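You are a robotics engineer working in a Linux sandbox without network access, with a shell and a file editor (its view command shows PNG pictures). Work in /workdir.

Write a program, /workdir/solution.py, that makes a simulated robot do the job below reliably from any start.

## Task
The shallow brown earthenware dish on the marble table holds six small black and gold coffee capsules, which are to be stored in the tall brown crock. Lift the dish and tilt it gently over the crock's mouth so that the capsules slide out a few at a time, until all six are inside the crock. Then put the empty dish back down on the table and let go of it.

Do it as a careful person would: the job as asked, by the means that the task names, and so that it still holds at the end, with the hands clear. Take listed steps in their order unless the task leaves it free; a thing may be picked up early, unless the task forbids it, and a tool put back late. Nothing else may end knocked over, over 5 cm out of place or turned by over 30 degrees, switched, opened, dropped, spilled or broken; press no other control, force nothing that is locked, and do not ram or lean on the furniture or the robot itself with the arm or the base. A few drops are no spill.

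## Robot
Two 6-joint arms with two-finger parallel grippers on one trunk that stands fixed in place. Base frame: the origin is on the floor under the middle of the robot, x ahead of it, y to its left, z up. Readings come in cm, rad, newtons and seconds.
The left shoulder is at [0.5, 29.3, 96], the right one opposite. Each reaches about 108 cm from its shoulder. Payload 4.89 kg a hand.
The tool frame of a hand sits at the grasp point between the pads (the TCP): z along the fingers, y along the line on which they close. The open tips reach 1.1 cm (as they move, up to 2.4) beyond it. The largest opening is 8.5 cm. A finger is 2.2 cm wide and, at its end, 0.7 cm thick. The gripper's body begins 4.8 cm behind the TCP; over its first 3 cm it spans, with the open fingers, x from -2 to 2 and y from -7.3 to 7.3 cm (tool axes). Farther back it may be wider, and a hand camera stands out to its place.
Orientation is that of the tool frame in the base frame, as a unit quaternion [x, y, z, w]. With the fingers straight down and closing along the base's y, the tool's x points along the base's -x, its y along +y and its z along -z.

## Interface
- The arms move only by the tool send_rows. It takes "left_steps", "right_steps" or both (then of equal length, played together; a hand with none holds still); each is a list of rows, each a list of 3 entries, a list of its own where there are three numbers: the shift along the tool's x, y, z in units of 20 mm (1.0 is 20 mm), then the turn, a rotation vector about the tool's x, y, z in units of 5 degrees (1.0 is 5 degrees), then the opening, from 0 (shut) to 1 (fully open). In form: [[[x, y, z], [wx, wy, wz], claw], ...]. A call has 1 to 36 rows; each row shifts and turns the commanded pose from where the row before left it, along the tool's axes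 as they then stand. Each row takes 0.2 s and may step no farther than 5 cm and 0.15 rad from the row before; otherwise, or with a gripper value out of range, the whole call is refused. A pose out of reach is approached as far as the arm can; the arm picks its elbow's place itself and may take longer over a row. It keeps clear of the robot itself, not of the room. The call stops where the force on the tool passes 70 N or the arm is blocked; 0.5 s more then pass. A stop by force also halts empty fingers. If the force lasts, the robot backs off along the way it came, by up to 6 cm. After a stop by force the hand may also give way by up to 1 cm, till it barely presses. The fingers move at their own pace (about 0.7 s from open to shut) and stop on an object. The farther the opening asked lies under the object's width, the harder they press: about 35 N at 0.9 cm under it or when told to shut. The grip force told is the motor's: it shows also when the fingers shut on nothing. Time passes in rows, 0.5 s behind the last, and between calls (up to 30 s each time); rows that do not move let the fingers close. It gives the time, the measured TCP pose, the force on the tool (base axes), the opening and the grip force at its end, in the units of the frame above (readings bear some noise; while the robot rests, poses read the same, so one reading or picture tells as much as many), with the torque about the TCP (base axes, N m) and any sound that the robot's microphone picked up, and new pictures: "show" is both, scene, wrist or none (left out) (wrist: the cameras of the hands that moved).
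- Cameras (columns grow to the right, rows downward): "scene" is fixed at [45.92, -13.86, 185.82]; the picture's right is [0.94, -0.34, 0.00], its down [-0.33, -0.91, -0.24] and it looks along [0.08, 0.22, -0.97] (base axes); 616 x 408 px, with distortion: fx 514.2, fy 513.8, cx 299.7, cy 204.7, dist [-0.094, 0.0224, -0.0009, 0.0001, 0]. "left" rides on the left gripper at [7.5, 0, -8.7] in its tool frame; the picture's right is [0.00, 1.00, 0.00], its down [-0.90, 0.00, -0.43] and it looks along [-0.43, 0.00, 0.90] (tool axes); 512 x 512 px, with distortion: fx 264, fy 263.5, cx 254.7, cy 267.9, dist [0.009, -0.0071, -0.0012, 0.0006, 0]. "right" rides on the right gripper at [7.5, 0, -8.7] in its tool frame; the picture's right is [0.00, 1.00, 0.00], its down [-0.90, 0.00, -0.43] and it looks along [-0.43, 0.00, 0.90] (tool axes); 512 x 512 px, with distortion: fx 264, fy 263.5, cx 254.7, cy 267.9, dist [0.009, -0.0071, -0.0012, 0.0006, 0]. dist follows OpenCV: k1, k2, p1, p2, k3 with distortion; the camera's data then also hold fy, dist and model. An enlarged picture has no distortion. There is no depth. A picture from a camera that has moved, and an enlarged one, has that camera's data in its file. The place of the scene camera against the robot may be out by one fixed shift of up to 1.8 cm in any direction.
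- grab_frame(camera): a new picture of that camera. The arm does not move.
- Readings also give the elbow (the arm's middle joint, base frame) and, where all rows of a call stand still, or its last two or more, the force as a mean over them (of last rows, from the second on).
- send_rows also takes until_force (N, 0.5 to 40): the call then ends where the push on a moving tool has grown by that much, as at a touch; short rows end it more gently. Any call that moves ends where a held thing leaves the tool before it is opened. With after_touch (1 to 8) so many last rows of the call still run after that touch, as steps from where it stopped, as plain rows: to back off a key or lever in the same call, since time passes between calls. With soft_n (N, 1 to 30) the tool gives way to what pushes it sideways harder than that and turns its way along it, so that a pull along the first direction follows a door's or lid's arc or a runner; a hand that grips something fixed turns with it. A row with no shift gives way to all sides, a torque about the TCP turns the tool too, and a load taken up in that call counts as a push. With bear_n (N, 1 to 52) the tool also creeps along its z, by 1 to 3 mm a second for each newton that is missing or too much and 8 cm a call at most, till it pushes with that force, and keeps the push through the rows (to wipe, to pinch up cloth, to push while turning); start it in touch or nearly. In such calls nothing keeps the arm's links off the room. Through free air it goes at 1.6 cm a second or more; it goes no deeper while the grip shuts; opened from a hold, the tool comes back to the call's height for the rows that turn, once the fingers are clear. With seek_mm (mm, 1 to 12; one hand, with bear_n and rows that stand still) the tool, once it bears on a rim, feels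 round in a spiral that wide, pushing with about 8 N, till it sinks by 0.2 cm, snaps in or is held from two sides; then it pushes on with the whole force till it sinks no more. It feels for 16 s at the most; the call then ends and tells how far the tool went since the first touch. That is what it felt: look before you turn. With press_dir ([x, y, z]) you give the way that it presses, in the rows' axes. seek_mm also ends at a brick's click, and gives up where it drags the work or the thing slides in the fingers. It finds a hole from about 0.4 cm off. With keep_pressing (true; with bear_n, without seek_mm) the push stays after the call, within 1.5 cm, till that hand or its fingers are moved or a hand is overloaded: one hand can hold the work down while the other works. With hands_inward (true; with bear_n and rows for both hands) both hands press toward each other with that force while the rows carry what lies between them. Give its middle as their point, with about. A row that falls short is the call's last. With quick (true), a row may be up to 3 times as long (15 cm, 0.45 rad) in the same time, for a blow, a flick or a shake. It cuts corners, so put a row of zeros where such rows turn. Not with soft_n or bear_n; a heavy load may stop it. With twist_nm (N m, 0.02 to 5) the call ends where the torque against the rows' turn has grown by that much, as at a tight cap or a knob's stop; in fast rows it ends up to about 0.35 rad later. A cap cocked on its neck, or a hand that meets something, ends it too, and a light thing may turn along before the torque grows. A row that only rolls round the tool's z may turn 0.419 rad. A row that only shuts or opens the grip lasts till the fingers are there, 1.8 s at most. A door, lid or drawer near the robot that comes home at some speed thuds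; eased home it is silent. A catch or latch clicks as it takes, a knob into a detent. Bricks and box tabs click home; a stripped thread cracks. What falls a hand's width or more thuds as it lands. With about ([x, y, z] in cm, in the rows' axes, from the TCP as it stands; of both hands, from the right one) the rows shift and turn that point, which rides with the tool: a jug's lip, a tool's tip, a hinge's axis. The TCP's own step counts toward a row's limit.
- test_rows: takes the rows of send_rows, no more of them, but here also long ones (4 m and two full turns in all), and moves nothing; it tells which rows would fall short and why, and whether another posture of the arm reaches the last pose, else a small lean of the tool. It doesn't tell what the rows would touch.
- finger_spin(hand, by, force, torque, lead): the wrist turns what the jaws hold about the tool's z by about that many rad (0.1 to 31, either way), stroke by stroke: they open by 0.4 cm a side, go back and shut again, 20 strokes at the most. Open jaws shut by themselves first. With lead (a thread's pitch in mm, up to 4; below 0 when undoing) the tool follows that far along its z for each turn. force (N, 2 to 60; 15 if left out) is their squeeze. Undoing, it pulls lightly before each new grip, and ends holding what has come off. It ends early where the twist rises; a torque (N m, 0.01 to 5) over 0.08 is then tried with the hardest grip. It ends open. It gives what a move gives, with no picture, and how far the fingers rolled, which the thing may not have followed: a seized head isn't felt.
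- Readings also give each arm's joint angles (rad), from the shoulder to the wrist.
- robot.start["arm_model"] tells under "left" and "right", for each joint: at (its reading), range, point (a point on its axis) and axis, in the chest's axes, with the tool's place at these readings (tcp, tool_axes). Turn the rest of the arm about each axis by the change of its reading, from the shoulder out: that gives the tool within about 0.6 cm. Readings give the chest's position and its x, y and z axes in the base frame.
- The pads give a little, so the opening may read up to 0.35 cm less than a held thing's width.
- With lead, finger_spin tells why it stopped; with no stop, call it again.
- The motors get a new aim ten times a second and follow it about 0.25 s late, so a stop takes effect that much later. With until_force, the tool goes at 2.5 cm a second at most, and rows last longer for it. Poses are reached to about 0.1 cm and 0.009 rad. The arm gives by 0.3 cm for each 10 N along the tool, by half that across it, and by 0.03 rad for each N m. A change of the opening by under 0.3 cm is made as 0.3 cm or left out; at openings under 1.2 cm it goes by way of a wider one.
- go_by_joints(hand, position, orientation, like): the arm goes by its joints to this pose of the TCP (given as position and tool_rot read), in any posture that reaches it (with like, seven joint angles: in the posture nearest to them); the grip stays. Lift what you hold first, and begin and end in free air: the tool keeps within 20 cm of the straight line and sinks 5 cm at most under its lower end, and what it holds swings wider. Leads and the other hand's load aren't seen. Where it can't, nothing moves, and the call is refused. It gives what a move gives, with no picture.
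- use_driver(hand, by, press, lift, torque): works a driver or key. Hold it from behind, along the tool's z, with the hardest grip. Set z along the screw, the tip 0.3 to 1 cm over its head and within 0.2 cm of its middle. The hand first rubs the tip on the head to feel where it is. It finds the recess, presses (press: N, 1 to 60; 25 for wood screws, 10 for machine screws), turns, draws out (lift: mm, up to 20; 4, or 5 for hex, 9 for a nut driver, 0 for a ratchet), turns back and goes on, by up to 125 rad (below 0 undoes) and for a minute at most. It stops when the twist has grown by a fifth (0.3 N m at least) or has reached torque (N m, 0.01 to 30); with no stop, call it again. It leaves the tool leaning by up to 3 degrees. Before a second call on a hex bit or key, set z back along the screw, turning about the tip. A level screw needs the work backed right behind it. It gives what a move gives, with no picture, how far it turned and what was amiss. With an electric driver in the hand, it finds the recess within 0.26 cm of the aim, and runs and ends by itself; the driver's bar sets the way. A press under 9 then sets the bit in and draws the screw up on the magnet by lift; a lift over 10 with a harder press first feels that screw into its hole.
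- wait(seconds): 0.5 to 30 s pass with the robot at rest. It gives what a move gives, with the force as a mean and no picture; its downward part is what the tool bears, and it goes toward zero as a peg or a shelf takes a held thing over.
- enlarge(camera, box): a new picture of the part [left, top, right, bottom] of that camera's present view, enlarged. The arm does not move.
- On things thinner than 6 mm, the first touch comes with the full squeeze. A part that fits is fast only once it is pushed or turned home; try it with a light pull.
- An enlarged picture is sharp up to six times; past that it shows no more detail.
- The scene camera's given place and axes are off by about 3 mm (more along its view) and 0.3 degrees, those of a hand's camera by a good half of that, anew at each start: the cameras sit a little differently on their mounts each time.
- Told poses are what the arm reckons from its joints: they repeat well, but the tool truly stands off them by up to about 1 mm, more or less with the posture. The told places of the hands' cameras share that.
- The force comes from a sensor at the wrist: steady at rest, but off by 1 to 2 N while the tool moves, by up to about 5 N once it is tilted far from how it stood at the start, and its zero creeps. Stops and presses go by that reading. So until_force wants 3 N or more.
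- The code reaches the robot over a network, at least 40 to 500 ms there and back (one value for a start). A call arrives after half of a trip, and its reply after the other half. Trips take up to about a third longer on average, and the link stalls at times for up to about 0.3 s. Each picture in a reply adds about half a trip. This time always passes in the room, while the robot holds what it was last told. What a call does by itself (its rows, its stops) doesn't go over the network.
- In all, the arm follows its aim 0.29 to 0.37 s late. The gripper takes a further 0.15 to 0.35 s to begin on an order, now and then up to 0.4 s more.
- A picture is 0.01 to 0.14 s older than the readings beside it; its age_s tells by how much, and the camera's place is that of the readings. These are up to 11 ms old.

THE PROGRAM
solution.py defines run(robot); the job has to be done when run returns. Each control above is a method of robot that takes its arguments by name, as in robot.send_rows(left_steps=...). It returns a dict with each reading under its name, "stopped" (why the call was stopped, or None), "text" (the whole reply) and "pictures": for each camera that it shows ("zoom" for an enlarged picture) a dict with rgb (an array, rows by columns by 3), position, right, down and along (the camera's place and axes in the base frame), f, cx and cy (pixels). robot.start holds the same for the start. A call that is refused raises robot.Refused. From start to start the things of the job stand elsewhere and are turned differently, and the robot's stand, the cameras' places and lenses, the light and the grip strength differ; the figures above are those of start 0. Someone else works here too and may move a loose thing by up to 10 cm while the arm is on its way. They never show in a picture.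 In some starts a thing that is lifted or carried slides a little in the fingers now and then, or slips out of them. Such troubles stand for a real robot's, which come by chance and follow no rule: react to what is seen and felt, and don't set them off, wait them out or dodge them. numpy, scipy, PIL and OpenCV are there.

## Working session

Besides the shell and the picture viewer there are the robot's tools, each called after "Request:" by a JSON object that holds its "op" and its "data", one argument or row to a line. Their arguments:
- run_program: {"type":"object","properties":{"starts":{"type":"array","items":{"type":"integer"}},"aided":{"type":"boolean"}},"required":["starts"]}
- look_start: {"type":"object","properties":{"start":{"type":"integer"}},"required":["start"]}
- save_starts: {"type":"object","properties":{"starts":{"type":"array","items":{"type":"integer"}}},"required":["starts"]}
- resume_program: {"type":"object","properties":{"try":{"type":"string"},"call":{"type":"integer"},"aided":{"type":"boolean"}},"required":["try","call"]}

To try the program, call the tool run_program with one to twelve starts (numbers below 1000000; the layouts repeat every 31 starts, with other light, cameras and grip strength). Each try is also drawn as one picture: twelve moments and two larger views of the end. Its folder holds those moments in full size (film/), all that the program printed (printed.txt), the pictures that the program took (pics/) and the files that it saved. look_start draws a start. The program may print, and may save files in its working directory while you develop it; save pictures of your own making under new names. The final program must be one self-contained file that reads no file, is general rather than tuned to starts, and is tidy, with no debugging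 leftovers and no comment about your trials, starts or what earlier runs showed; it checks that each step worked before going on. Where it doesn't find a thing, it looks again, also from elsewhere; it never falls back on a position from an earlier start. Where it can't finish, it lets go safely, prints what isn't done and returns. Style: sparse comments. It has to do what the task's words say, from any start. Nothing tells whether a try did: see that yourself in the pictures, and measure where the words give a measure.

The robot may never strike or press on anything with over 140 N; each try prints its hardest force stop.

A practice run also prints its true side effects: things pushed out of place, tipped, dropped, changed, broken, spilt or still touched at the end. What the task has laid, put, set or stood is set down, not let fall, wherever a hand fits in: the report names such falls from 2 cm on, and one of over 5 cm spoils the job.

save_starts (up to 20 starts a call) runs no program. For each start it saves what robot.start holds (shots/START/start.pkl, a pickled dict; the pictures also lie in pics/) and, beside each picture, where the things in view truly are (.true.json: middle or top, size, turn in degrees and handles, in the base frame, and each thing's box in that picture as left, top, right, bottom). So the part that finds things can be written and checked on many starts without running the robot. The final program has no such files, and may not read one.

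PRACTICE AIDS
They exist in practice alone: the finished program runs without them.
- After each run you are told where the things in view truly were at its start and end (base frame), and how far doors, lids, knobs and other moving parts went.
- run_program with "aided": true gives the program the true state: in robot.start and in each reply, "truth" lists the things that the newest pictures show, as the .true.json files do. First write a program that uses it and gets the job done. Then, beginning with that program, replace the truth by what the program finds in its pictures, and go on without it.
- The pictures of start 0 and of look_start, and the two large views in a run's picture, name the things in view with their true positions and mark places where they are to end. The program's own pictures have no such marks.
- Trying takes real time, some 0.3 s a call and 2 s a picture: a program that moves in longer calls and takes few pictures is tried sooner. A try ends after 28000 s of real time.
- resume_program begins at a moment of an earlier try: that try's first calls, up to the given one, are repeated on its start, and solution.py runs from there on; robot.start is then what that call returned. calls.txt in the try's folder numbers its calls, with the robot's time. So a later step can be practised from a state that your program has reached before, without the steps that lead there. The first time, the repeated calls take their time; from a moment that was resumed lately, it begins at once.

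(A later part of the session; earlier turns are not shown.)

View /workdir/dev/a.png

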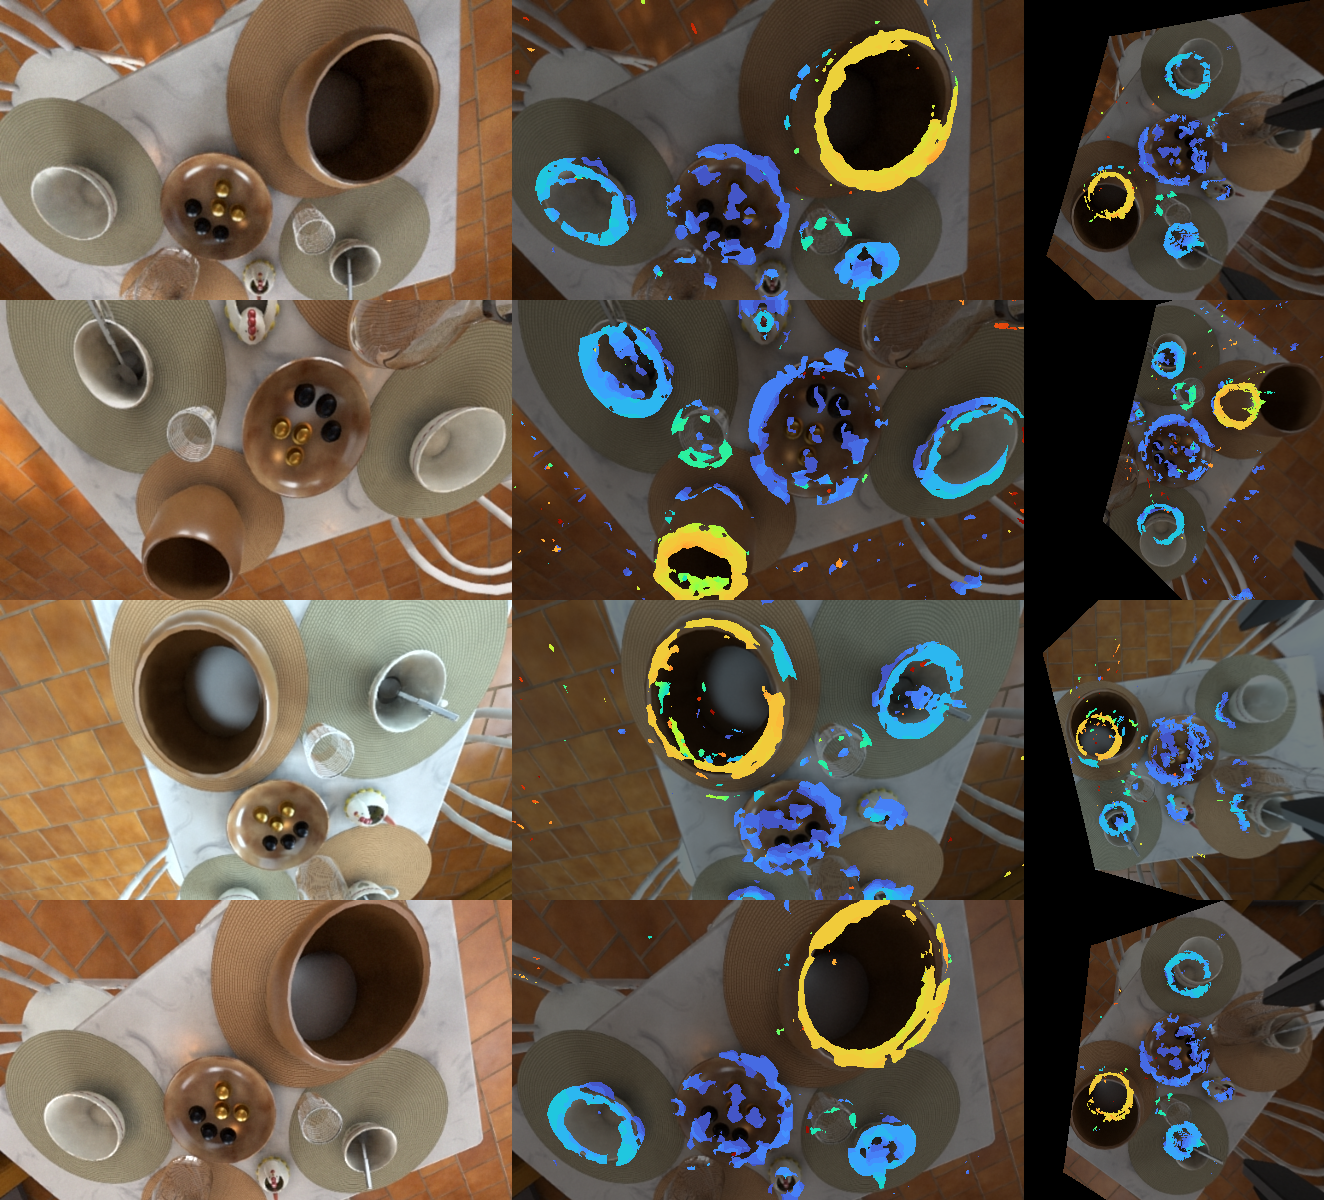

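```bash
cd /workdir; mkdir -p src; cat > src/a_head.py <<'E'
"""Pour the coffee capsules from the earthenware dish into the crock and put the dish back."""
import itertools

import cv2
import numpy as np
from scipy.spatial.transform import Rotation

UP = np.array([0.0, 0.0, 1.0])

# Sizes in cm. The dish's frame sits in the middle of its rim, z up and x towards the grip.
TABLE_Z = 74.0
DISH_R, DISH_TOP, DISH_DEPTH = 10.65, 5.0, 4.4
DISH_PROFILE = np.array([(0, -4.4), (7.5, -4.4), (10.0, -2.5), (10.75, -0.2), (10.6, 0), (0, 0)])
MOUTH_R, MOUTH_OUTER_R, CROCK_R, CROCK_TOP = 6.9, 7.4, 9.0, 20.3

# The fingers reach past the bend of the wall, which gives a three-point hold.
GRIP_POINT = np.array([9.9, 0.0, -1.5])
GRIP_LEAN = 36
GRIP_OPENING = 0.28

LIP_BACK = 2.0
POUR_GAP = 1.2
FULL_TILT = 105
CARRY_GAP = 3.0

CAMERA_AT = np.array([7.5, 0.0, -8.7])
CAMERA_AXES = np.array([[0, -0.9026, -0.4304], [1, 0, 0], [0, -0.4304, 0.9026]])


class Trouble(Exception):
    pass


# ---------------------------------------------------------------- geometry

def unit(v):
    v = np.asarray(v, float)
    return v / np.linalg.norm(v, axis=-1, keepdims=True)


def level(v):
    return np.asarray(v, float) * [1, 1, 0]


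def turn(axis, degrees):
    return Rotation.from_rotvec(np.multiply.outer(np.radians(degrees), axis)).as_matrix()


def pose(position=(0, 0, 0), axes=np.eye(3)):
    position, axes = np.asarray(position, float), np.asarray(axes, float)
    out = np.zeros(np.broadcast_shapes(position.shape[:-1], axes.shape[:-2]) + (4, 4))
    out[..., :3, :3], out[..., :3, 3], out[..., 3, 3] = axes, position, 1
    return out


def place(frame, points):
    return np.asarray(points, float) @ np.swapaxes(frame[..., :3, :3], -1, -2) + frame[..., None, :3, 3]


def between(a, b, share):
    spin = Rotation.from_matrix(b[..., :3, :3] @ np.swapaxes(a[..., :3, :3], -1, -2)).as_rotvec()
    return pose(a[..., :3, 3] * (1 - share) + b[..., :3, 3] * share,
                Rotation.from_rotvec(spin * share).as_matrix() @ a[..., :3, :3])


def apart(a, b):
    return np.linalg.norm(a[:3, 3] - b[:3, 3]), Rotation.from_matrix(a[:3, :3].T @ b[:3, :3]).magnitude()


def circle(radius, count):
    t = np.linspace(0, 2 * np.pi, count, endpoint=False)
    return np.stack([radius * np.cos(t), radius * np.sin(t), 0 * t], 1)


def gap_to_dish(points):
    q = np.stack([np.hypot(points[..., 0], points[..., 1]), points[..., 2]], -1)[..., None, :] - DISH_PROFILE[:-1]
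    edge = np.diff(DISH_PROFILE, axis=0)
    along = np.clip((q * edge).sum(-1) / (edge * edge).sum(-1), 0, 1)
    gap = np.linalg.norm(q - along[..., None] * edge, axis=-1).min(-1)
    inside = (edge[:, 0] * q[..., 1] - edge[:, 1] * q[..., 0] > 0).all(-1)
    return np.where(inside, -gap, gap)


def lip_height(tilt):
    """The lowest height of the pouring lip over the mouth at which the dish stays clear of the crock."""
    mouth = np.vstack([circle(MOUTH_R, 60), circle(MOUTH_OUTER_R, 60)])
    axes, heights = turn([0, 1, 0], tilt), np.arange(9, -3, -0.05)
    centres = np.outer(heights, UP) - [LIP_BACK, 0, 0] - axes[:, 0] * DISH_R
    clear = gap_to_dish((mouth - centres[:, None]) @ axes).min(1) >= POUR_GAP
    return heights[np.argmin(clear) - 1]


LIP_TILTS = np.arange(0, 131, 10)
LIP_HEIGHTS = np.array([lip_height(t) for t in LIP_TILTS]) + (CARRY_GAP - POUR_GAP) * np.clip(1 - LIP_TILTS / 40, 0, 1)


def pouring(mouth, heading, lip, tilt):
    """The dish's pose when it pours towards `heading` over the rim point that lies `lip` degrees from the grip."""
    at = pose([-LIP_BACK, 0, np.interp(tilt, LIP_TILTS, LIP_HEIGHTS)], turn([0, 1, 0], tilt))
    return pose(mouth, turn(UP, heading)) @ at @ pose([-DISH_R, 0, 0], turn(UP, -np.asarray(lip)))


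def grip_frame(side, slant):
    """The tool in the dish's frame; `side` puts the camera left or right, `slant` swings the hand along the rim."""
    upright = np.array([[0, side, 0], [side, 0, 0], [0, 0, -1]], float)
    return pose(GRIP_POINT, turn([0, 1, 0], GRIP_LEAN) @ upright @ turn([0, 1, 0], slant))


def camera_pose(eye, target, above_centre=18):
    """A tool pose that shows the target above the fingers in the hand camera's picture."""
    sight = unit(np.asarray(target) - eye)
    right = unit(np.cross(UP, sight + [0.15, 0, 0]))
    right = unit(right - sight * (right @ sight))
    along = turn(right, -above_centre) @ sight
    axes = Rotation.from_matrix(np.column_stack([right, np.cross(along, right), along]) @ CAMERA_AXES.T).as_matrix()
    return pose(eye - axes @ CAMERA_AT, axes)

E
cat > src/b_vision.py <<'E'

# ---------------------------------------------------------------- vision

def project(cam, points):
    d = np.asarray(points, float) - cam['position']
    depth = d @ cam['along']
    depth = np.where(depth > 1, depth, np.nan)
    x, y = d @ cam['right'] / depth, d @ cam['down'] / depth
    k1, k2, p1, p2, k3 = cam['dist'] if cam.get('dist') is not None else (0,) * 5
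    r2 = x * x + y * y
    k = np.where(r2 < 2.5, 1 + r2 * (k1 + r2 * (k2 + r2 * k3)), np.nan)
    u = x * k + 2 * p1 * x * y + p2 * (r2 + 2 * x * x)
    v = y * k + p1 * (r2 + 2 * y * y) + 2 * p2 * x * y
    return np.nan_to_num(np.stack([cam['cx'] + cam['f'] * u, cam['cy'] + cam.get('fy', cam['f']) * v], -1), nan=-1e4)


def sample(image, uv):
    uv = uv.astype(np.float32)
    return cv2.remap(image, uv[..., 0], uv[..., 1], cv2.INTER_LINEAR,
                     borderMode=cv2.BORDER_CONSTANT, borderValue=(np.nan,) * 4)


def blur(image, sigma):
    return cv2.GaussianBlur(image.astype(np.float32), (0, 0), sigma)


def tone(cam, sigma=0.8):
    """Log brightness per colour, NaN where the camera's own fingers are."""
    image = np.log(blur(cam['rgb'], sigma) + 20)
    if 'fingers' in cam:
        image[cam['fingers']] = np.nan
    return image


def finger_mask(cam, tool, width):
    mask = np.zeros(cam['rgb'].shape[:2], np.uint8)
    for side in (-1, 1):
        w, tip = width / 2, 2.6 - 0.018 * width ** 2
        parts = [[(w - 0.1, tip), (w + 1.0, tip), (w - 0.1, -3.2), (w + 2.0, -3.2), (w + 1.7, tip - 3.6)],
                 [(w, -2.2), (w + 2.4, tip - 3.8), (w + 6.5, -7), (0.6 * w, -7)],
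                 [(0, -4.6), (4, -4.6), (4, -7.5), (0, -7.5)]]
        for part, half in zip(parts, (1.25, 2.0, 3.0)):
            uv = project(cam, place(tool, [(x, side * y, z) for y, z in part for x in (-half, half)]))
            cv2.fillConvexPoly(mask, cv2.convexHull(uv[uv[:, 0] > -1e4].astype(np.int32)), 1)
    return cv2.dilate(mask, np.ones((7, 7), np.uint8)) > 0


def find_round(cam, kind, around, span):
    """The best place for the dish's rim or the crock's mouth within `span` of `around`, and its score."""
    cell, radius = 0.35, DISH_R if kind == 'dish' else MOUTH_R
    s = np.arange(-span - radius - 2, span + radius + 2, cell)
    grid = around + np.stack([*np.meshgrid(s, s), np.zeros((len(s), len(s)))], -1)
    top = sample(tone(cam), project(cam, grid))
    slope = np.gradient(top, axis=1) + 1j * np.gradient(top, axis=0)
    edges = np.nan_to_num((slope * slope).mean(-1))
    edges /= np.abs(edges) + 0.06 ** 2
    k = np.arange(-int(radius / cell) - 6, int(radius / cell) + 7) * cell
    offset = k[None] + 1j * k[:, None]
    r = np.abs(offset) + 1e-6

    def band(at, width):
        weights = np.exp(-((r - at) / width) ** 2)
        return weights / weights.sum()

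    def total(image, kernel):
        return cv2.filter2D(np.nan_to_num(image).astype(np.float32), -1, kernel.astype(np.float32),
                            borderType=cv2.BORDER_CONSTANT)

    def mean(image, kernel):
        return total(image, kernel) / np.maximum(total(np.isfinite(grey), kernel), 0.3)

    grey = top.mean(-1)
    brown = np.clip(np.minimum(top[..., 0] - top[..., 2], 2 * (top[..., 0] - top[..., 1])) / 0.2, 0, 1)
    if kind == 'dish':
        # The inner ring is taken off so that the rings of a woven mat do not count.
        ring = band(radius, 0.35) - 0.5 * band(radius - 1.7, 0.6)
        spots = mean(grey, band(0, 4)) - grey > 0.5
        looks = mean(brown, band(8.5, 1.2)) ** 2 * (0.6 + 0.4 * np.clip(mean(spots, band(3, 4)) / 0.04, 0, 1))
    else:
        ring = band(radius, 0.35)
        darker = np.clip((mean(grey, band(7.8, 0.5)) - mean(grey, band(5.8, 0.6))) / 0.6, 0, 1)
        looks = darker * np.clip(mean(brown, band(8, 0.6)) * 1.4 - 0.2, 0, 1)
    ring = ring * (offset / r) ** 2
    score = (total(edges.real, ring.real) + total(edges.imag, ring.imag)) * looks
    score[np.linalg.norm(grid - around, axis=-1) > span] = 0
    best = np.unravel_index(score.argmax(), score.shape)
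    return grid[best], float(score[best])


def fit_rim(cams, frame, radius, spread, pivot=(0, 0, 0), inward=False):
    """Shifts and turns a circle's frame, by about `spread` (cm, degrees), till it lies on edges in the pictures."""
    rng = np.random.default_rng(0)
    ring, spread, pivot = circle(radius, 120), np.asarray(spread, float), np.asarray(pivot, float)

    def moved(x):
        axes = Rotation.from_rotvec(x[..., 3:], degrees=True).as_matrix()
        return frame @ pose(x[..., :3] + pivot - axes @ pivot, axes)

    def support(x, slopes):
        points, score = place(moved(x), ring), 0
        for cam, (gx, gy) in zip(cams, slopes):
            uv = project(cam, points)
            t = np.roll(uv, -1, 1) - np.roll(uv, 1, 1)
            t /= np.linalg.norm(t, axis=-1, keepdims=True) + 1e-9
            dx, dy = sample(gx, uv), sample(gy, uv)
            across = dx * t[..., 1:] - dy * t[..., :1]
            if inward:
                across = np.maximum(across * np.sign(((uv - uv.mean(1, keepdims=True)) * t[..., ::-1] * [1, -1]).sum(-1, keepdims=True)), 0)
            along = dx * t[..., :1] + dy * t[..., 1:]
            e = np.maximum(np.linalg.norm(across, axis=-1) - np.linalg.norm(along, axis=-1), 0)
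            score = score + np.nan_to_num(e / (e + 0.05), nan=0.2).mean(1)
        return score / len(cams)

    x, cloud = np.zeros(6), rng.normal(size=(1500, 6)) * spread
    for sigma in (2.5, 1.5, 0.9):
        slopes = [np.gradient(tone(cam, sigma) * sigma, axis=(1, 0)) for cam in cams]
        for _ in range(4):
            score = support(cloud, slopes) - 0.004 * ((cloud / (spread + 1e-9)) ** 2).sum(1)
            elite = cloud[np.argsort(-score)[:30]]
            x = elite[:8].mean(0)
            step = (elite[rng.integers(30, size=500)] - elite[rng.integers(30, size=500)]) * 0.5
            cloud = elite[rng.integers(30, size=500)] + step + rng.normal(size=(500, 6)) * spread * 0.02 * sigma
            cloud[:30] = elite
    return moved(x), float(support(x[None], slopes)[0])

E
cat > src/c_arm.py <<'E'

# ---------------------------------------------------------------- arms

class Arm:
    # Spheres round the nearly shut gripper and its camera: x, y, z in the tool frame, and radius.
    HAND = np.array([(0, 0, -1.5, 2.0), (0, 3.6, -6, 2.2), (0, -3.6, -6, 2.2), (0, 0, -7.5, 3.5), (0, 0, -11, 4.2),
                     (7.8, 0, -9.5, 2.4), (0, 0, -15, 4.3), (0, 0, -20, 4.3), (0, 0, -25, 5.0)])

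    def __init__(self, robot, name):
        self.robot, self.name, self.claw = robot, name, 1.0
        model = robot.start['arm_model'][name]
        chest = pose(robot.start['chest position'], np.transpose(robot.start['chest axes']))
        self.used = [i for i, axis in enumerate(model['axis']) if np.linalg.norm(axis) > 0.5]
        self.zero, self.limits = np.array(model['at'])[self.used], np.array(model['range'])[self.used]
        self.points = place(chest, np.array(model['point'])[self.used])
        self.axes = unit(np.array(model['axis'])[self.used]) @ chest[:3, :3].T
        self.tool_zero = chest @ pose(model['tcp'], np.transpose(model['tool_axes']))
        self.base = self.points[0]
        self.read(robot.start)

    def read(self, reply):
        def get(key):
            return np.array(reply[f'{self.name}_{key}'], float)
        self.tool = pose(get('position'), Rotation.from_quat(get('tool_rot')).as_matrix())
        self.joints, self.force, self.width = get('joint angles')[self.used], get('wrist_force'), float(get('grip_width'))

    def forward(self, joints):
        frame, points, axes = pose(np.zeros((len(joints), 3))), [], []
        for j in range(6):
            points.append(place(frame, self.points[j:j + 1])[:, 0])
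            axes.append(frame[:, :3, :3] @ self.axes[j])
            spin = turn(self.axes[j], np.degrees(joints[:, j] - self.zero[j]))
            frame = frame @ pose(self.points[j] - spin @ self.points[j], spin)
        return frame @ self.tool_zero, np.stack(points, 1), np.stack(axes, 1)

    def inverse(self, joints, goal):
        """Joint angles for a batch of poses, the miss in cm, and the distance from a singular posture."""
        for last in (False, False, False, False, True):
            tool, points, axes = self.forward(joints)
            miss = np.hstack([(goal - tool)[:, :3, 3] / 30,
                              Rotation.from_matrix(goal[:, :3, :3] @ tool[:, :3, :3].transpose(0, 2, 1)).as_rotvec()])
            jac = np.concatenate([np.cross(axes, tool[:, None, :3, 3] - points) / 30, axes], 2)
            square = jac @ jac.transpose(0, 2, 1) + 1e-4 * np.eye(6)
            if last:
                return joints, 30 * np.linalg.norm(miss, axis=1), np.sqrt(np.linalg.eigvalsh(square)[:, 0])
            step = np.linalg.solve(square, jac @ miss[..., None])[..., 0]
            joints = joints + step / np.maximum(1, np.abs(step).max(1, keepdims=True) / 0.5)

    def spheres(self, joints):
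        """Spheres (x, y, z, radius) round the hand, the wrist and the two long links."""
        tool, p, axes = self.forward(joints)
        centre = place(tool, [(0, 0, -24.2)])[:, 0]
        elbow = p[:, 2] + axes[:, 2] * ((p[:, 3] - p[:, 2]) * axes[:, 2]).sum(1, keepdims=True)

        def rod(a, b, shares, radius):
            return np.stack([np.column_stack([a + (b - a) * s, np.full(len(a), radius)]) for s in shares], 1)
        hand = np.concatenate([place(tool, self.HAND[:, :3]), np.tile(self.HAND[:, 3:], (len(joints), 1, 1))], 2)
        wrist = np.concatenate([rod(p[:, 3], p[:, 4], (-0.15, 0.5, 1), 4.6), rod(p[:, 4], centre, (-0.2, 0.5), 4.6)], 1)
        links = np.concatenate([rod(elbow, p[:, 3], np.linspace(0, 0.85, 7), 4.5),
                                rod(p[:, 1], p[:, 2], np.linspace(0, 1, 7), 5.8)], 1)
        return hand, wrist, links

    def rows(self, poses):
        steps = [np.linalg.inv(a) @ b for a, b in zip([self.tool] + list(poses), poses)]
        return [[(s[:3, 3] / 2).tolist(), (Rotation.from_matrix(s[:3, :3]).as_rotvec(degrees=True) / 5).tolist(),
                 self.claw] for s in steps]

    def follow(self, way, step=3.0, swing=0.1, **options):
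        """Moves through the poses in rows of at most `step` cm and `swing` rad; tells whether it got to the end."""
        poses = []
        for a, b in zip([self.tool] + list(way), way):
            shift, spin = apart(a, b)
            count = max(1, int(np.ceil(max(shift / step, spin / swing) - 0.15)))
            poses += [between(a, b, k / count) for k in range(1, count + 1)]
        calls = -(-len(poses) // 36)
        for part in np.array_split(np.array(poses), calls):
            reply = self.robot.send_rows(**{f'{self.name}_steps': self.rows(part)}, **options)
            self.read(reply)
            shift, spin = apart(self.tool, part[-1])
            if reply['stopped'] or shift > 0.7 or spin > 0.05:
                return False
        return True

    def set_claw(self, claw):
        self.claw = claw
        self.read(self.robot.send_rows(**{f'{self.name}_steps': [[[0, 0, 0], [0, 0, 0], claw]] * 6}))

    def rest(self, seconds=0.5):
        self.read(self.robot.wait(seconds=seconds))

    def picture(self):
        cam = dict(self.robot.grab_frame(camera=self.name)['pictures'][self.name])
        cam['fingers'] = finger_mask(cam, self.tool, self.width)
        return cam

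E
cat > dev/t5.py <<'E'
import pickle,json,glob,time
from PIL import Image
def load(f):
    c={k:(np.array(v) if isinstance(v,list) else v) for k,v in json.load(open(f[:-4]+'.json')).items()}; c['rgb']=np.array(Image.open(f).convert('RGB')); return c
def tool_of(c):
    R=np.column_stack([c['right'],c['down'],c['along']])@CAMERA_AXES.T; return pose(c['position']-R@CAMERA_AT,R)
ims=[]
for f,w in(('runs/003_start0/pics/002_right.png',8.5),('runs/004_start0/pics/002_right.png',3.4),('runs/007_start0/pics/197_right.png',1.2)):
    c=load(f); m=finger_mask(c,tool_of(c),w); im=c['rgb'].copy(); im[m,1]+=40; ims.append(im)
cv2.imwrite('dev/a.png',np.hstack(ims)[:,:,::-1])
for sn in(0,13,29,25,16,3):
    pics,T,_=pickle.load(open(f'runs/008_start{sn}/pics.pkl','rb')); D=np.array(T[0]['centre'])+[0,0,2.2]; C=np.array(T[1]['centre'])+[0,0,10]
    for c in pics: c['fingers']=finger_mask(c,tool_of(c),8.5)
    t=time.time()
    d,s=find_round(pics[2],'dish',D*[1,1,0]+[3,2,79],14); c,s2=find_round(pics[2],'crock',C*[1,1,0]+[3,2,94.3],14)
    F,q=fit_rim(pics,pose(d),DISH_R,[.5,.5,.7,0,0,0]); G,q2=fit_rim(pics,pose(c),MOUTH_R,[.5,.5,.7,0,0,0],inward=True)
    print(sn,np.round(d-D,1),round(s,2),np.round(F[:3,3]-D,2),round(q,2),'|',np.round(c-C,1),round(s2,2),np.round(G[:3,3]-C,2),round(q2,2),round(time.time()-t,1))
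E
cat src/a_head.py src/b_vision.py src/c_arm.py dev/t5.py > dev/t.py; python3 dev/t.py
```

```text
0 [-0.5 -0.5 -0.1] 0.53 [-0.24 -0.29 -0.68] 0.7 | [ 0.1 -0.6  0. ] 0.69 [-0.07  0.08 -0.67] 0.88 1.5
13 [-0.2 -0.1 -0.1] 0.53 [ 0.1  -0.08 -0.33] 0.67 | [-0.3 -0.2  0. ] 0.77 [ 0.21 -0.38 -0.58] 0.84 1.1
29 [ 0.2 -0.1 -0.1] 0.38 [ 0.31 -0.15 -0.13] 0.62 | [0.1 0.1 0. ] 0.81 [ 0.17  0.03 -0.12] 0.84 1.2
25 [-0.5 -0.1 -0.1] 0.46 [-0.5  -0.22  0.01] 0.62 | [ 0.1 -0.2  0. ] 0.71 [-0.18  0.15 -0.33] 0.88 1.2
16 [-0.2 -0.1 -0.1] 0.48 [-0.18  0.04 -0.42] 0.69 | [-0.3  0.5  0. ] 0.61 [-0.03  0.2  -0.44] 0.81 1.3
3 [-0.2 -0.1 -0.1] 0.51 [ 0.05 -0.09 -0.69] 0.73 | [0.1 0.1 0. ] 0.57 [ 0.16  0.13 -0.65] 0.81 1.2
```

View /workdir/dev/a.png

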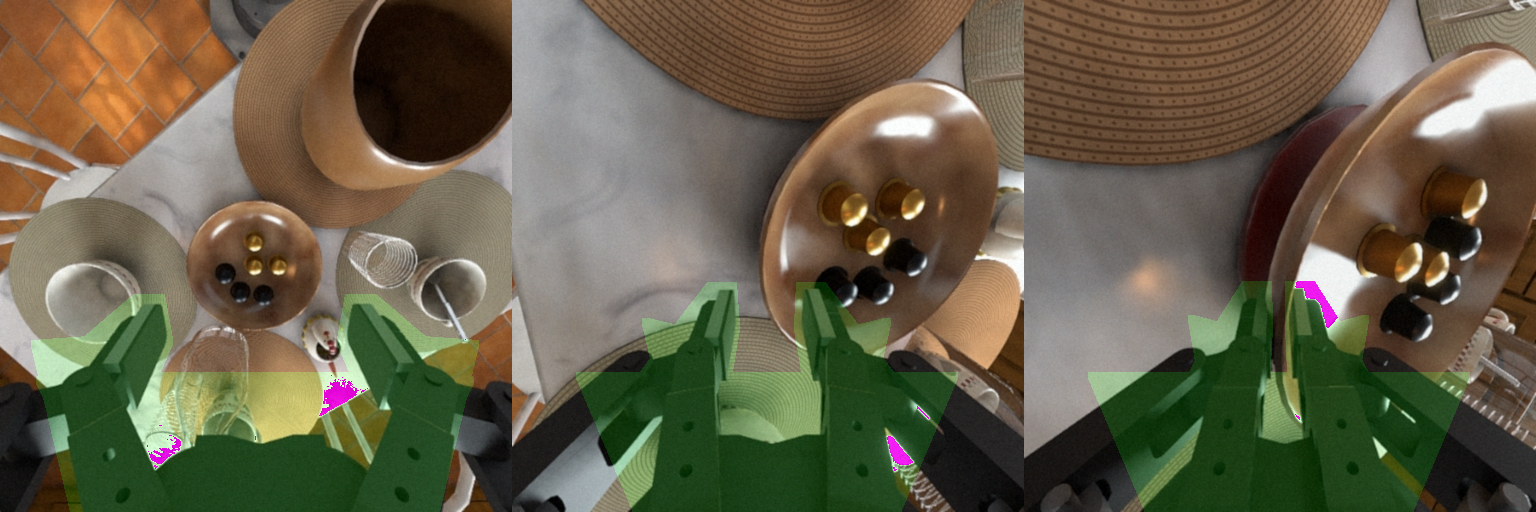

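```bash
cd /workdir; cat src/a_head.py > dev/t.py; cat >> dev/t.py <<'E'
import pickle
np.set_printoptions(precision=2,suppress=True,linewidth=200)
o=[]
for sn in range(40):
    st=pickle.load(open(f'shots/{sn}/start.pkl','rb'))
    for h in('left','right'):
        c=st['pictures'][h]; R=Rotation.from_quat(st[h+'_tool_rot']).as_matrix()
        o.append([c['f'],c['cx'],c['cy'],c['dist'][0],*c['rgb'].shape[:2],*(R.T@(c['position']-st[h+'_position'])),*(R.T@c['along']),*np.abs(st[h+'_position']),np.degrees(Rotation.from_matrix(R@np.diag([-1,1,-1])).magnitude()),st['arm_model'][h]['at'][-1]])
o=np.array(o); print(o.min(0),o.max(0),sep='\n')
E
python3 dev/t.py
```

```text
[264.   254.7  267.9    0.01 512.   512.     7.41  -0.1   -8.82  -0.43  -0.     0.9   32.81   0.39 120.46   0.    -0.43]
[264.   254.7  267.9    0.01 512.   512.     7.6    0.08  -8.65  -0.43   0.     0.9   52.65  45.67 132.66   0.38   0.65]
```

```bash
cd /workdir; python3 - <<'E'
s=open('src/b_vision.py').read()
i=s.index('def finger_mask'); j=s.index('def find_round')
s=s[:i]+'''def finger_mask(cam, width):
    d, top = 11 * width, 281 + 0.24 * width ** 2
    half = np.array([(d - 6, 428), (d - 6, top), (d + 24, top), (d + 50, top + 45), (d + 110, top + 55),
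                     (260, top + 140 - 4 * width), (260, 520)])
    outline = np.vstack([half, half[::-1] * [-1, 1]]) + [cam['cx'], 0]
    return cv2.fillPoly(np.zeros(cam['rgb'].shape[:2], np.uint8), [outline.astype(np.int32)], 1) > 0


'''+s[j:]
open('src/b_vision.py','w').write(s)
s=open('src/c_arm.py').read()
s=s.replace("finger_mask(cam, self.tool, self.width)","finger_mask(cam, self.width)")
open('src/c_arm.py','w').write(s)
s=open('src/a_head.py').read()
s=s.replace("from scipy.spatial","from scipy import ndimage\nfrom scipy.spatial")
open('src/a_head.py','w').write(s)
E
cat > src/d_plan.py <<'E'

# ---------------------------------------------------------------- planning

class Room:
    """Distances to the things on the table, each seen point standing for a post down to the table."""
    ORIGIN, SHAPE = np.array([0, -100, TABLE_Z]), (150, 200, 56)

    def __init__(self, points):
        tops = np.zeros(self.SHAPE[:2])
        cells = np.round(points - self.ORIGIN).astype(int)
        cells = cells[((cells[:, :2] >= 0) & (cells[:, :2] < self.SHAPE[:2])).all(1)]
        np.maximum.at(tops, (cells[:, 0], cells[:, 1]), cells[:, 2])
        solid = (np.arange(self.SHAPE[2]) <= tops[..., None]) & (tops[..., None] > 0)
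        self.field = ndimage.distance_transform_edt(~solid) if solid.any() else np.full(self.SHAPE, 99.0)

    def gap(self, spheres):
        at = np.moveaxis(spheres[..., :3] - self.ORIGIN, -1, 0)
        return (ndimage.map_coordinates(self.field, at, order=1, mode='nearest') - spheres[..., 3]).min(-1)


def gap_to_crock(spheres, mouth):
    d = spheres[..., :3] - mouth
    radius = np.interp(d[..., 2], [-6, 0], [CROCK_R, MOUTH_OUTER_R + 0.5])
    out = np.maximum(np.hypot(d[..., 0], d[..., 1]) - radius, 0)
    return (np.hypot(out, np.maximum(d[..., 2], 0)) - spheres[..., 3]).min(-1)


def gap_between(a, b):
    return (np.linalg.norm(a[:, :, None, :3] - b[:, None, :, :3], axis=-1)
            - a[:, :, None, 3] - b[:, None, :, 3]).min((1, 2))


def short_of(value, wanted, least):
    """No cost above `wanted`, a cost of 1 at `least`, and a prohibitive one below that."""
    return np.clip((wanted - value) / (wanted - least), 0, None) ** 2 + 100 * (value < least)


def judge(arm, joints, way, room, mouth, holds=None):
    """Follows a batch of tool paths with the arm's model; gives the last joint angles and each path's cost."""
    worst = np.zeros((7, len(joints)))
    alive = np.arange(len(joints))
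    joints = joints.copy()
    for tools in way:
        q, miss, ease = arm.inverse(joints[alive], tools[alive])
        hand, wrist, links = arm.spheres(q)
        limbs = np.concatenate([wrist, links], 1)
        near, load = np.concatenate([hand, wrist], 1), hand[:, :6]
        if holds is not None:
            rim = place(tools[alive] @ np.linalg.inv(holds[alive]), circle(DISH_R - 2, 8) - 2 * UP)
            load = np.concatenate([load, np.concatenate([rim, np.full(rim.shape[:2] + (1,), 2.5)], 2)], 1)
        margin = np.minimum(q - arm.limits[:, 0], arm.limits[:, 1] - q).min(1)
        lowest = (limbs[..., 2] - limbs[..., 3] + 99 * (limbs[..., 0] < 35)).min(1) - TABLE_Z
        costs = [100 * (miss > 0.5) + 3 * short_of(ease, 0.25, 0.05) + 2 * short_of(margin, 0.35, 0.08),
                 6 * short_of(np.minimum(room.gap(hand), gap_to_crock(hand, mouth)), 4.5, 0.5),
                 6 * short_of(np.minimum(room.gap(limbs), gap_to_crock(limbs, mouth)), 10, 2),
                 3 * short_of(lowest, 30, 4),
                 3 * short_of(np.minimum(gap_between(load, links), gap_between(wrist[:, 2:], links[:, 7:])), 7, 1.5),
                 3 * short_of((near[..., 0] - near[..., 3]).min(1), 24, 12),
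                 6 * short_of(room.gap(load[:, 6:]), 4, -3) if holds is not None else 0 * miss]
        worst[:, alive] = np.maximum(worst[:, alive], costs)
        joints[alive] = q
        alive = alive[worst[:, alive].max(0) < 100]
        if not len(alive):
            break
    return joints, worst.sum(0)


def carry_height(mouth):
    return mouth[2] + LIP_HEIGHTS[0]


def raised(dish, mouth):
    """The dish lifted to carrying height, drawn a little towards the hand and the crock, where there is room."""
    drift = unit(level(dish[..., :3, 0]) + unit(level(mouth - dish[..., :3, 3])))
    return pose(level(dish[..., :3, 3] + 2 * drift) + UP * carry_height(mouth), dish[..., :3, :3])


def backed(tool, distance, rise=0.0):
    return pose(rise * UP) @ tool @ pose([0, 0, -distance])


def judge_pours(arm, joints, start, holds, room, mouth):
    """The best way to pour for each of a batch of holds: its cost, heading and lip."""
    lips, swings = np.array(list(itertools.product(LIPS, range(-135, 136, 15)))).T
    which = np.repeat(np.arange(len(joints)), len(lips))
    lips, swings, start, holds = np.tile(lips, len(joints)), np.tile(swings, len(joints)), start[which], holds[which]
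    headings = np.degrees(np.arctan2(start[:, 1, 0], start[:, 0, 0])) + swings + lips
    way = [between(start, pouring(mouth, headings, lips, 0), s) for s in (0.25, 0.5, 0.75)]
    way += [pouring(mouth, headings, lips, tilt) for tilt in np.linspace(0, FULL_TILT + 7, 7)]
    cost = judge(arm, joints[which], [dish @ holds for dish in way], room, mouth, holds)[1]
    cost = (cost + 0.3 * (swings / 90) ** 2 + LIP_WEIGHT * ((lips - 180) / 90) ** 2).reshape(len(joints), -1)
    best = np.arange(len(joints)) * cost.shape[1] + cost.argmin(1)
    return cost.min(1), headings[best], lips[best]


def plan_grip(arms, centre, mouth, room, sides_cost):
    """The arm, the dish's frame and the grip with which the whole job goes best."""
    options = np.array(list(itertools.product(range(len(sides_cost)), (-1, 1), SLANTS)))
    options = options[sides_cost[options[:, 0]] < 100]
    dishes = pose(centre, turn(UP, options[:, 0] * 360 / len(sides_cost)))
    holds = np.array([grip_frame(side, slant) for _, side, slant in options])
    grips, found = dishes @ holds, []
    for arm in arms:
        joints, hover = np.tile(arm.joints, (len(options), 1)), backed(grips, 8, 18)
        joints, cost = judge(arm, joints, [between(arm.tool, hover, s) for s in (0.2, 0.4, 0.6, 0.8)], room, mouth)
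        cost = 100 * (cost >= 100) + sides_cost[options[:, 0]] + 0.5 * (options[:, 2] / 20) ** 2
        way = [hover, backed(grips, 8), grips, pose(10 * UP) @ grips, raised(dishes, mouth) @ holds]
        joints, more = judge(arm, joints, way, room, mouth)
        cost = cost + more
        few = np.array([i for i in np.argsort(cost)[:20] if cost[i] < 100], int)
        if len(few):
            pours = judge_pours(arm, joints[few], raised(dishes[few], mouth), holds[few], room, mouth)
            found += [(cost[i] + c, arm, dishes[i], holds[i], (options[i], cost[i], c, h, lip)) for i, c, h, lip in zip(few, *pours)]
    return sorted((f for f in found if f[0] < 100), key=lambda f: f[0])


LIPS = range(90, 271, 30)
SLANTS = (-20, 0, 20)
LIP_WEIGHT = 1.5
E
cat > dev/truthroom.py <<'E'
def true_cloud(T):
    d=[t for t in T if 'dish' in t['name']][0]; R=turn(UP,d['yaw']-180); c=level(d['centre']); P=[]
    for x,y,r,top in((17.2,-6.7,6.3,88),(17.2,-6.7,4.5,93),(17.2,-6.7,3,101.1),(4.5,-24.7,7,82.4),(-2.8,17.8,3.4,85.8),(14.3,12.8,4.3,82.8),(4,30.3,5.2,83),(24.5,-13.2,3.6,89.2),(29,-3,5,85)):
        for rr in np.arange(0.5,r+.01,.5)[::-1]: P.append(c+(circle(rr,50)+[x,y,top])@R.T)
    return np.vstack(P)
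def true_sides(T,n=36):
    d=[t for t in T if 'dish' in t['name']][0]; a=(np.arange(n)*360/n-(d['yaw']-180)+135+180)%360-180
    return np.where(np.abs(a)<=35,0,100.)
E
cat src/a_head.py src/b_vision.py src/c_arm.py src/d_plan.py dev/truthroom.py > dev/t.py; cat >> dev/t.py <<'E'
import pickle,json,time
class Rb: pass
for sn in(0,16,25,3,4,13,29):
    rb=Rb(); rb.start=pickle.load(open(f'shots/{sn}/start.pkl','rb')); T=json.load(open(f'shots/{sn}/pics/000_scene.true.json'))['things']
    D=np.array(T[0]['centre'])+[0,0,2.2]; C=np.array(T[1]['centre'])+[0,0,10]
    t=time.time(); room=Room(true_cloud(T)); arms=[Arm(rb,h) for h in('left','right')]
    f=plan_grip(arms,D,C,room,true_sides(T)*(sn!=13)); print(sn,len(f),round(time.time()-t,1))
    for x in f[:4]: print('   ',round(x[0],2),x[1].name,x[4][0],np.round(x[4][1:],2))
E
python3 dev/t.py
```

```text
0 20 1.1
    1.71 right [22  1  0] [  1.38   0.33 -50.   180.  ]
    1.81 right [19  1  0] [ 1.65e+00  1.50e-01 -5.00e+01  1.80e+02]
    2.01 right [21  1  0] [  1.47   0.54 -45.   180.  ]
    2.12 right [23 -1 20] [  1.35   0.77 125.   210.  ]
16 27 1.2
    2.08 right [24 -1  0] [  1.09   0.99 195.   240.  ]
    2.16 right [25 -1  0] [  1.     1.17 190.   240.  ]
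    2.58 right [22 -1 20] [  1.61   0.98 115.   210.  ]
    2.62 right [19  1  0] [  1.4    1.22 -80.   150.  ]
25 20 1.1
    1.12 right [24 -1  0] [  0.71   0.4  165.   210.  ]
    1.16 right [25 -1  0] [  0.85   0.32 160.   210.  ]
    1.31 right [23 -1  0] [  0.9    0.41 155.   210.  ]
    1.44 right [22  1  0] [  1.09   0.35 -50.   180.  ]
3 28 1.3
    1.01 left [25 -1  0] [  1.01   0.    70.   180.  ]
    1.19 left [24 -1  0] [1.18e+00 1.00e-02 7.50e+01 1.80e+02]
    1.41 left [22 -1 20] [1.41e+00 1.00e-02 5.50e+01 1.80e+02]
    2.35 left [23 -1 20] [2.34e+00 1.00e-02 6.50e+01 1.80e+02]
4 20 1.2
    1.73 right [20  1  0] [  1.5    0.23 -55.   180.  ]
    1.88 right [22  1  0] [  1.33   0.54 -50.   180.  ]
    1.97 right [23 -1 20] [  1.26   0.71 -10.   120.  ]
    2.05 right [24 -1  0] [  1.01   1.04 -45.   150.  ]
13 2 0.5
    11.47 right [24 -1 20] [  7.02   4.45 105.   240.  ]
    19.77 left [11 -1  0] [ 10.28   9.49 440.   270.  ]
29 14 0.7
    2.11 right [25  1  0] [  1.58   0.52 -50.   150.  ]
    2.31 right [26 -1  0] [  1.57   0.74 -55.   150.  ]
    2.67 right [ 28  -1 -20] [  2.07   0.61 145.   210.  ]
    2.68 right [25 -1  0] [  2.16   0.52 -50.   150.  ]
```

```bash
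cd /workdir; cat > src/e_job.py <<'E'

# ---------------------------------------------------------------- the job

class Job:
    def __init__(self, robot):
        self.robot = robot
        self.arms = [Arm(robot, 'left'), Arm(robot, 'right')]
        self.arm = self.hold = None

    def move(self, way, **options):
        if not self.arm.follow(way, **options):
            raise Trouble('the arm was stopped on its way')

    def park(self, arm):
        out = np.sign(arm.base[1])
        arm.follow([pose([32, out * 58, 128], turn([0, 1, 0], 180))], step=4)

    def survey(self):
        middle = 0.6 * self.centre + 0.4 * self.mouth
        self.arm = min(self.arms, key=lambda a: np.linalg.norm(a.base - middle))
        self.park(self.other())
        ahead = unit(unit(level(middle - self.arm.base)) + [1, 0, 0])
        aside = np.cross(UP, ahead) * np.sign(self.arm.base[1])
        eye = level(middle - 20 * ahead) + 130 * UP
        eye -= ahead * max(0, np.linalg.norm(level(eye - self.arm.base)) - 64)
        views = []
        for offset in (-4 * ahead + 7 * aside, -4 * ahead - 7 * aside, 6 * ahead):
            self.move([camera_pose(eye + offset, level(middle) + 80 * UP)], step=4)
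            views.append(self.arm.picture())
        self.views = views
        self.centre = self.locate(views[-1], 'dish', self.centre, 14)
        self.mouth = self.locate(views[-1], 'crock', self.mouth, 14)
        note(self, 'survey')

    def locate(self, cam, kind, around, span):
        rough, score = find_round(cam, kind, around, span)
        frame, support = fit_rim([cam], pose(rough), DISH_R if kind == 'dish' else MOUTH_R,
                                 [0.4, 0.4, 0, 0, 0, 0], inward=kind == 'crock')
        log('locate', kind, np.round(frame[:3, 3], 2), round(score, 2), round(support, 2))
        return frame[:3, 3]

    def other(self):
        return self.arms[self.arms[0] is self.arm]

    def dish(self):
        return self.arm.tool @ np.linalg.inv(self.hold)

    def track(self):
        cam = self.arm.picture()
        frame, support = fit_rim([cam], self.dish(), DISH_R, [0.2, 0, 0.25, 3, 3, 4], GRIP_POINT)
        self.hold = np.linalg.inv(frame) @ self.arm.tool
        note(self, 'track %.2f' % support, cam)
        return cam

    def take(self):
        self.room = Room(true_cloud(self.robot.start['truth']))
        plans = plan_grip(self.arms, self.centre, self.mouth, self.room, true_sides(self.robot.start['truth']))
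        _, arm, self.home, self.hold, info = plans[0]
        log('plan', arm.name, info)
        if arm is not self.arm:
            self.park(self.arm)
            self.arm = arm
        arm.claw = GRIP_OPENING
        self.move([backed(self.home @ self.hold, 8, 18), backed(self.home @ self.hold, 8)])
        self.home[:3, 3] = self.centre = self.locate(arm.picture(), 'dish', self.centre, 12)
        grip = self.home @ self.hold
        note(self, 'pre')
        self.move([backed(grip, 5)], step=1.5)
        self.move([grip], step=0.5, until_force=6)
        self.unloaded = arm.force
        arm.set_claw(0.0)
        note(self, 'shut')
        self.move([backed(grip, 0, 3)], step=0.5)
        self.track()

    def pour(self):
        arm = self.arm
        start = raised(self.home, self.mouth)
        self.move([start @ self.hold], step=1.2, swing=0.03)
        self.track()
        cost, heading, lip = (v[0] for v in judge_pours(arm, arm.joints[None], start[None], self.hold[None], self.room, self.mouth))
        self.heading = heading
        log('pour', cost, heading, lip)
        self.move([between(start, pouring(self.mouth, heading, lip, 0), s) @ self.hold for s in np.linspace(0.1, 1, 10)], step=1.5, swing=0.06)
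        self.track()
        tilt = 0
        for goal in (20, 35, 45, 55, 62, 69, 76, 83, 90, 97, FULL_TILT):
            way = [pouring(self.mouth, heading, lip, t) @ self.hold for t in np.arange(tilt + 1, goal + 1)]
            self.move(way, until_force=4)
            tilt = goal
            log('tilt', tilt)
            self.track()
        self.move([pouring(self.mouth, heading, lip, t) @ self.hold for t in np.linspace(tilt, 0, 36)])
        self.track()
        self.move([between(pouring(self.mouth, heading, lip, 0), start, s) @ self.hold for s in np.linspace(0.1, 1, 10)], step=2, swing=0.08)

    def put_back(self):
        arm = self.arm
        self.track()
        self.move([backed(self.home @ self.hold, 0, 2)], step=1.5, swing=0.03)
        self.track()
        arm.follow([backed(self.home @ self.hold, 0, -0.8)], step=0.25, until_force=4)
        note(self, 'down')
        arm.set_claw(GRIP_OPENING)
        self.move([backed(arm.tool, 7)], step=0.8)
        self.move([backed(arm.tool, 0, 22)])
        note(self, 'end')

    def do(self):
        scene = self.robot.start['pictures']['scene']
        self.centre = find_round(scene, 'dish', np.array([70, 0, TABLE_Z + DISH_TOP]), 60)[0]
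        self.mouth = find_round(scene, 'crock', np.array([70, 0, TABLE_Z + CROCK_TOP]), 60)[0]
        self.survey()
        self.take()
        self.pour()
        self.put_back()


def run(robot):
    job = Job(robot)
    try:
        job.do()
    except Trouble as trouble:
        print('Not done:', trouble)
E
cat > dev/hooks.py <<'E'

import pickle
np.set_printoptions(precision=2,suppress=True,linewidth=220,legacy='1.25')
LAST={}; REC=[]
def log(*a):
    with open('log.txt','a') as f: print(*a,file=f)
def note(job,tag,cam=None):
    r=LAST['r']; T=r.get('truth',[]); s='%5.1f %s'%(LAST.get('t',0),tag); g=lambda n:[t for t in T if n in t['name']]
    a=job.arm
    s+=' w%.2f F%s'%(a.width,a.force)
    if g('dish'):
        d=g('dish')[0]
        if job.hold is not None and ('track' in tag or 'down' in tag):
            D=job.dish(); c=D[:3,3]-2.15*D[:3,2]; sh=np.linalg.inv(job.hold)
            s+=' err%s tilt %.0f/%d'%(c-d['centre'],np.degrees(np.arccos(min(1,D[2,2]))),d['tilt'])
            s+=' inhand%s'%place(np.linalg.inv(a.tool),[d['centre']])[0].round(1)
        else: s+=' dish%s t%d err%s'%(d['centre'],d['tilt'],(job.centre-d['centre'])[:2])
    if g('crock'):
        C=np.array(g('crock')[0]['centre']); s+=' crockerr%s'%(job.mouth-C)[:2].round(1)
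        if hasattr(job,'heading'):
            R=turn(UP,job.heading); P=[((np.array(t['centre'])-C-[0,0,10.1])@R,t['tilt']) for t in g('capsule')]
            inside=[p for p,t in P if np.hypot(*p[:2])<8.5 and p[2]<-5]
            s+='\n        in %d '%len(inside)+' '.join('(%.1f %.1f %.1f t%d)'%(*p,t) for p,t in P if not(np.hypot(*p[:2])<8.5 and p[2]<-5))
    log(s)
    if cam is not None: REC.append((tag,cam,a.tool.copy(),None if job.hold is None else job.hold.copy(),T,a.width))
class Spy:
    def __init__(s,robot): s._r=robot; s.start=robot.start; s.Refused=robot.Refused; LAST['r']=robot.start
    def __getattr__(s,n):
        f=getattr(s._r,n)
        def call(**k):
            r=f(**k); LAST['t']=r.get('time',LAST.get('t',0))
            if r.get('truth'): LAST['r']=r
            if r.get('stopped'): log('   STOPPED',r['stopped'])
            for l in r['text'].split('\n'):
                if l.startswith('heard'): log('   ',l)
            return r
        return call
_run=run
def run(robot):
    try: _run(Spy(robot))
    finally: pickle.dump(REC,open('rec.pkl','wb'))
E
cat > dev/mk.sh <<'E'
cd /workdir; cat src/a_head.py src/b_vision.py src/c_arm.py src/d_plan.py src/e_job.py dev/truthroom.py dev/hooks.py $@ > solution.py
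E
sh dev/mk.sh
```

```text
(no output)
```

Request:
{"op": "run_program", "data": {
  "starts": [0,3],
  "aided": true
}}

```text
start 0: the program ran to its end; ended at 107 s after 50 calls; force stops 0; side effects: none; picture: runs/009_start0/film.png
truly, at the start (base frame, cm): earthenware dish middle [78.1, -6.8, 76.9], turned 180.0 degrees; salting crock middle [57.0, 7.9, 84.3], turned 180.0 degrees; coffee capsule middle [83.1, -9.3, 76.5], turned 101.0 degrees; coffee capsule middle [79.7, -11.8, 76.5], turned 129.0 degrees; coffee capsule middle [83.7, -5.2, 76.5], turned 177.0 degrees; coffee capsule middle [74.1, -6.8, 76.5], turned 180.0 degrees; coffee capsule middle [78.1, -2.8, 76.5], turned 180.0 degrees; coffee capsule middle [78.1, -6.8, 76.5], turned 180.0 degrees
truly, at the end (base frame, cm): earthenware dish middle [77.9, -6.9, 76.9], turned 180.0 degrees; salting crock middle [57.0, 7.9, 84.3], turned 180.0 degrees; coffee capsule middle [56.2, 3.6, 76.2], turned 62.0 degrees; coffee capsule middle [61.9, 7.5, 76.3], turned 170.0 degrees; coffee capsule middle [56.8, 7.7, 76.3], turned 22.0 degrees; coffee capsule middle [58.9, 5.5, 76.3], turned -90.0 degrees; coffee capsule middle [53.7, 11.3, 76.3], turned 163.0 degrees; coffee capsule middle [52.2, 7.8, 76.2], turned 109.0 degrees; red trivet middle [78.1, -6.8, 74.3], turned 180.0 degrees; coffee bowl middle [82.6, -31.5, 78.3], turned 180.0 degrees; water carafe middle [95.3, -13.5, 87.6], turned 180.0 degrees; ribbed glass middle [75.3, 11.0, 80.0], turned 180.0 degrees; woven place mat middle [83.9, -34.0, 74.1], turned 172.0 degrees; woven place mat middle [55.6, 6.5, 74.2], turned -131.0 degrees; china hen egg cup middle [92.4, 6.0, 78.4], turned -165.0 degrees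; ribbed glass middle [102.6, -20.0, 81.7], turned 180.0 degrees

start 3: the program ran to its end; ended at 98 s after 50 calls; force stops 0; side effects: none; picture: runs/009_start3/film.png
truly, at the start (base frame, cm): earthenware dish middle [70.0, 4.3, 76.9], turned 180.0 degrees; salting crock middle [49.0, 19.0, 84.3], turned 180.0 degrees; coffee capsule middle [75.0, 1.8, 76.5], turned 101.0 degrees; coffee capsule middle [71.6, -0.7, 76.5], turned 129.0 degrees; coffee capsule middle [75.6, 5.9, 76.5], turned 177.0 degrees; coffee capsule middle [66.0, 4.3, 76.5], turned 180.0 degrees; coffee capsule middle [70.0, 8.3, 76.5], turned 180.0 degrees; coffee capsule middle [70.0, 4.3, 76.5], turned 180.0 degrees
truly, at the end (base frame, cm): earthenware dish middle [70.3, 4.6, 76.9], turned -178.0 degrees; salting crock middle [49.0, 19.0, 84.3], turned 180.0 degrees; coffee capsule middle [50.8, 21.5, 76.3], turned 131.0 degrees; coffee capsule middle [44.3, 20.4, 76.2], turned 167.0 degrees; coffee capsule middle [47.9, 23.0, 76.3], turned 110.0 degrees; coffee capsule middle [44.6, 17.0, 76.2], turned -135.0 degrees; coffee capsule middle [53.8, 20.0, 76.3], turned -141.0 degrees; coffee capsule middle [52.3, 16.0, 76.4], turned -36.0 degrees; coffee bowl middle [74.5, -20.4, 78.3], turned 180.0 degrees; water carafe middle [87.2, -2.4, 87.6], turned 180.0 degrees; red trivet middle [70.0, 4.3, 74.3], turned 180.0 degrees; woven place mat middle [75.8, -22.9, 74.1], turned 172.0 degrees; ribbed glass middle [94.5, -8.9, 81.7], turned 180.0 degrees; ribbed glass middle [67.2, 22.1, 80.0], turned 180.0 degrees; china hen egg cup middle [84.3, 17.1, 78.4], turned -165.0 degrees; marble table middle [75.2, 6.1, 37.0], turned 126.0 degrees
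```

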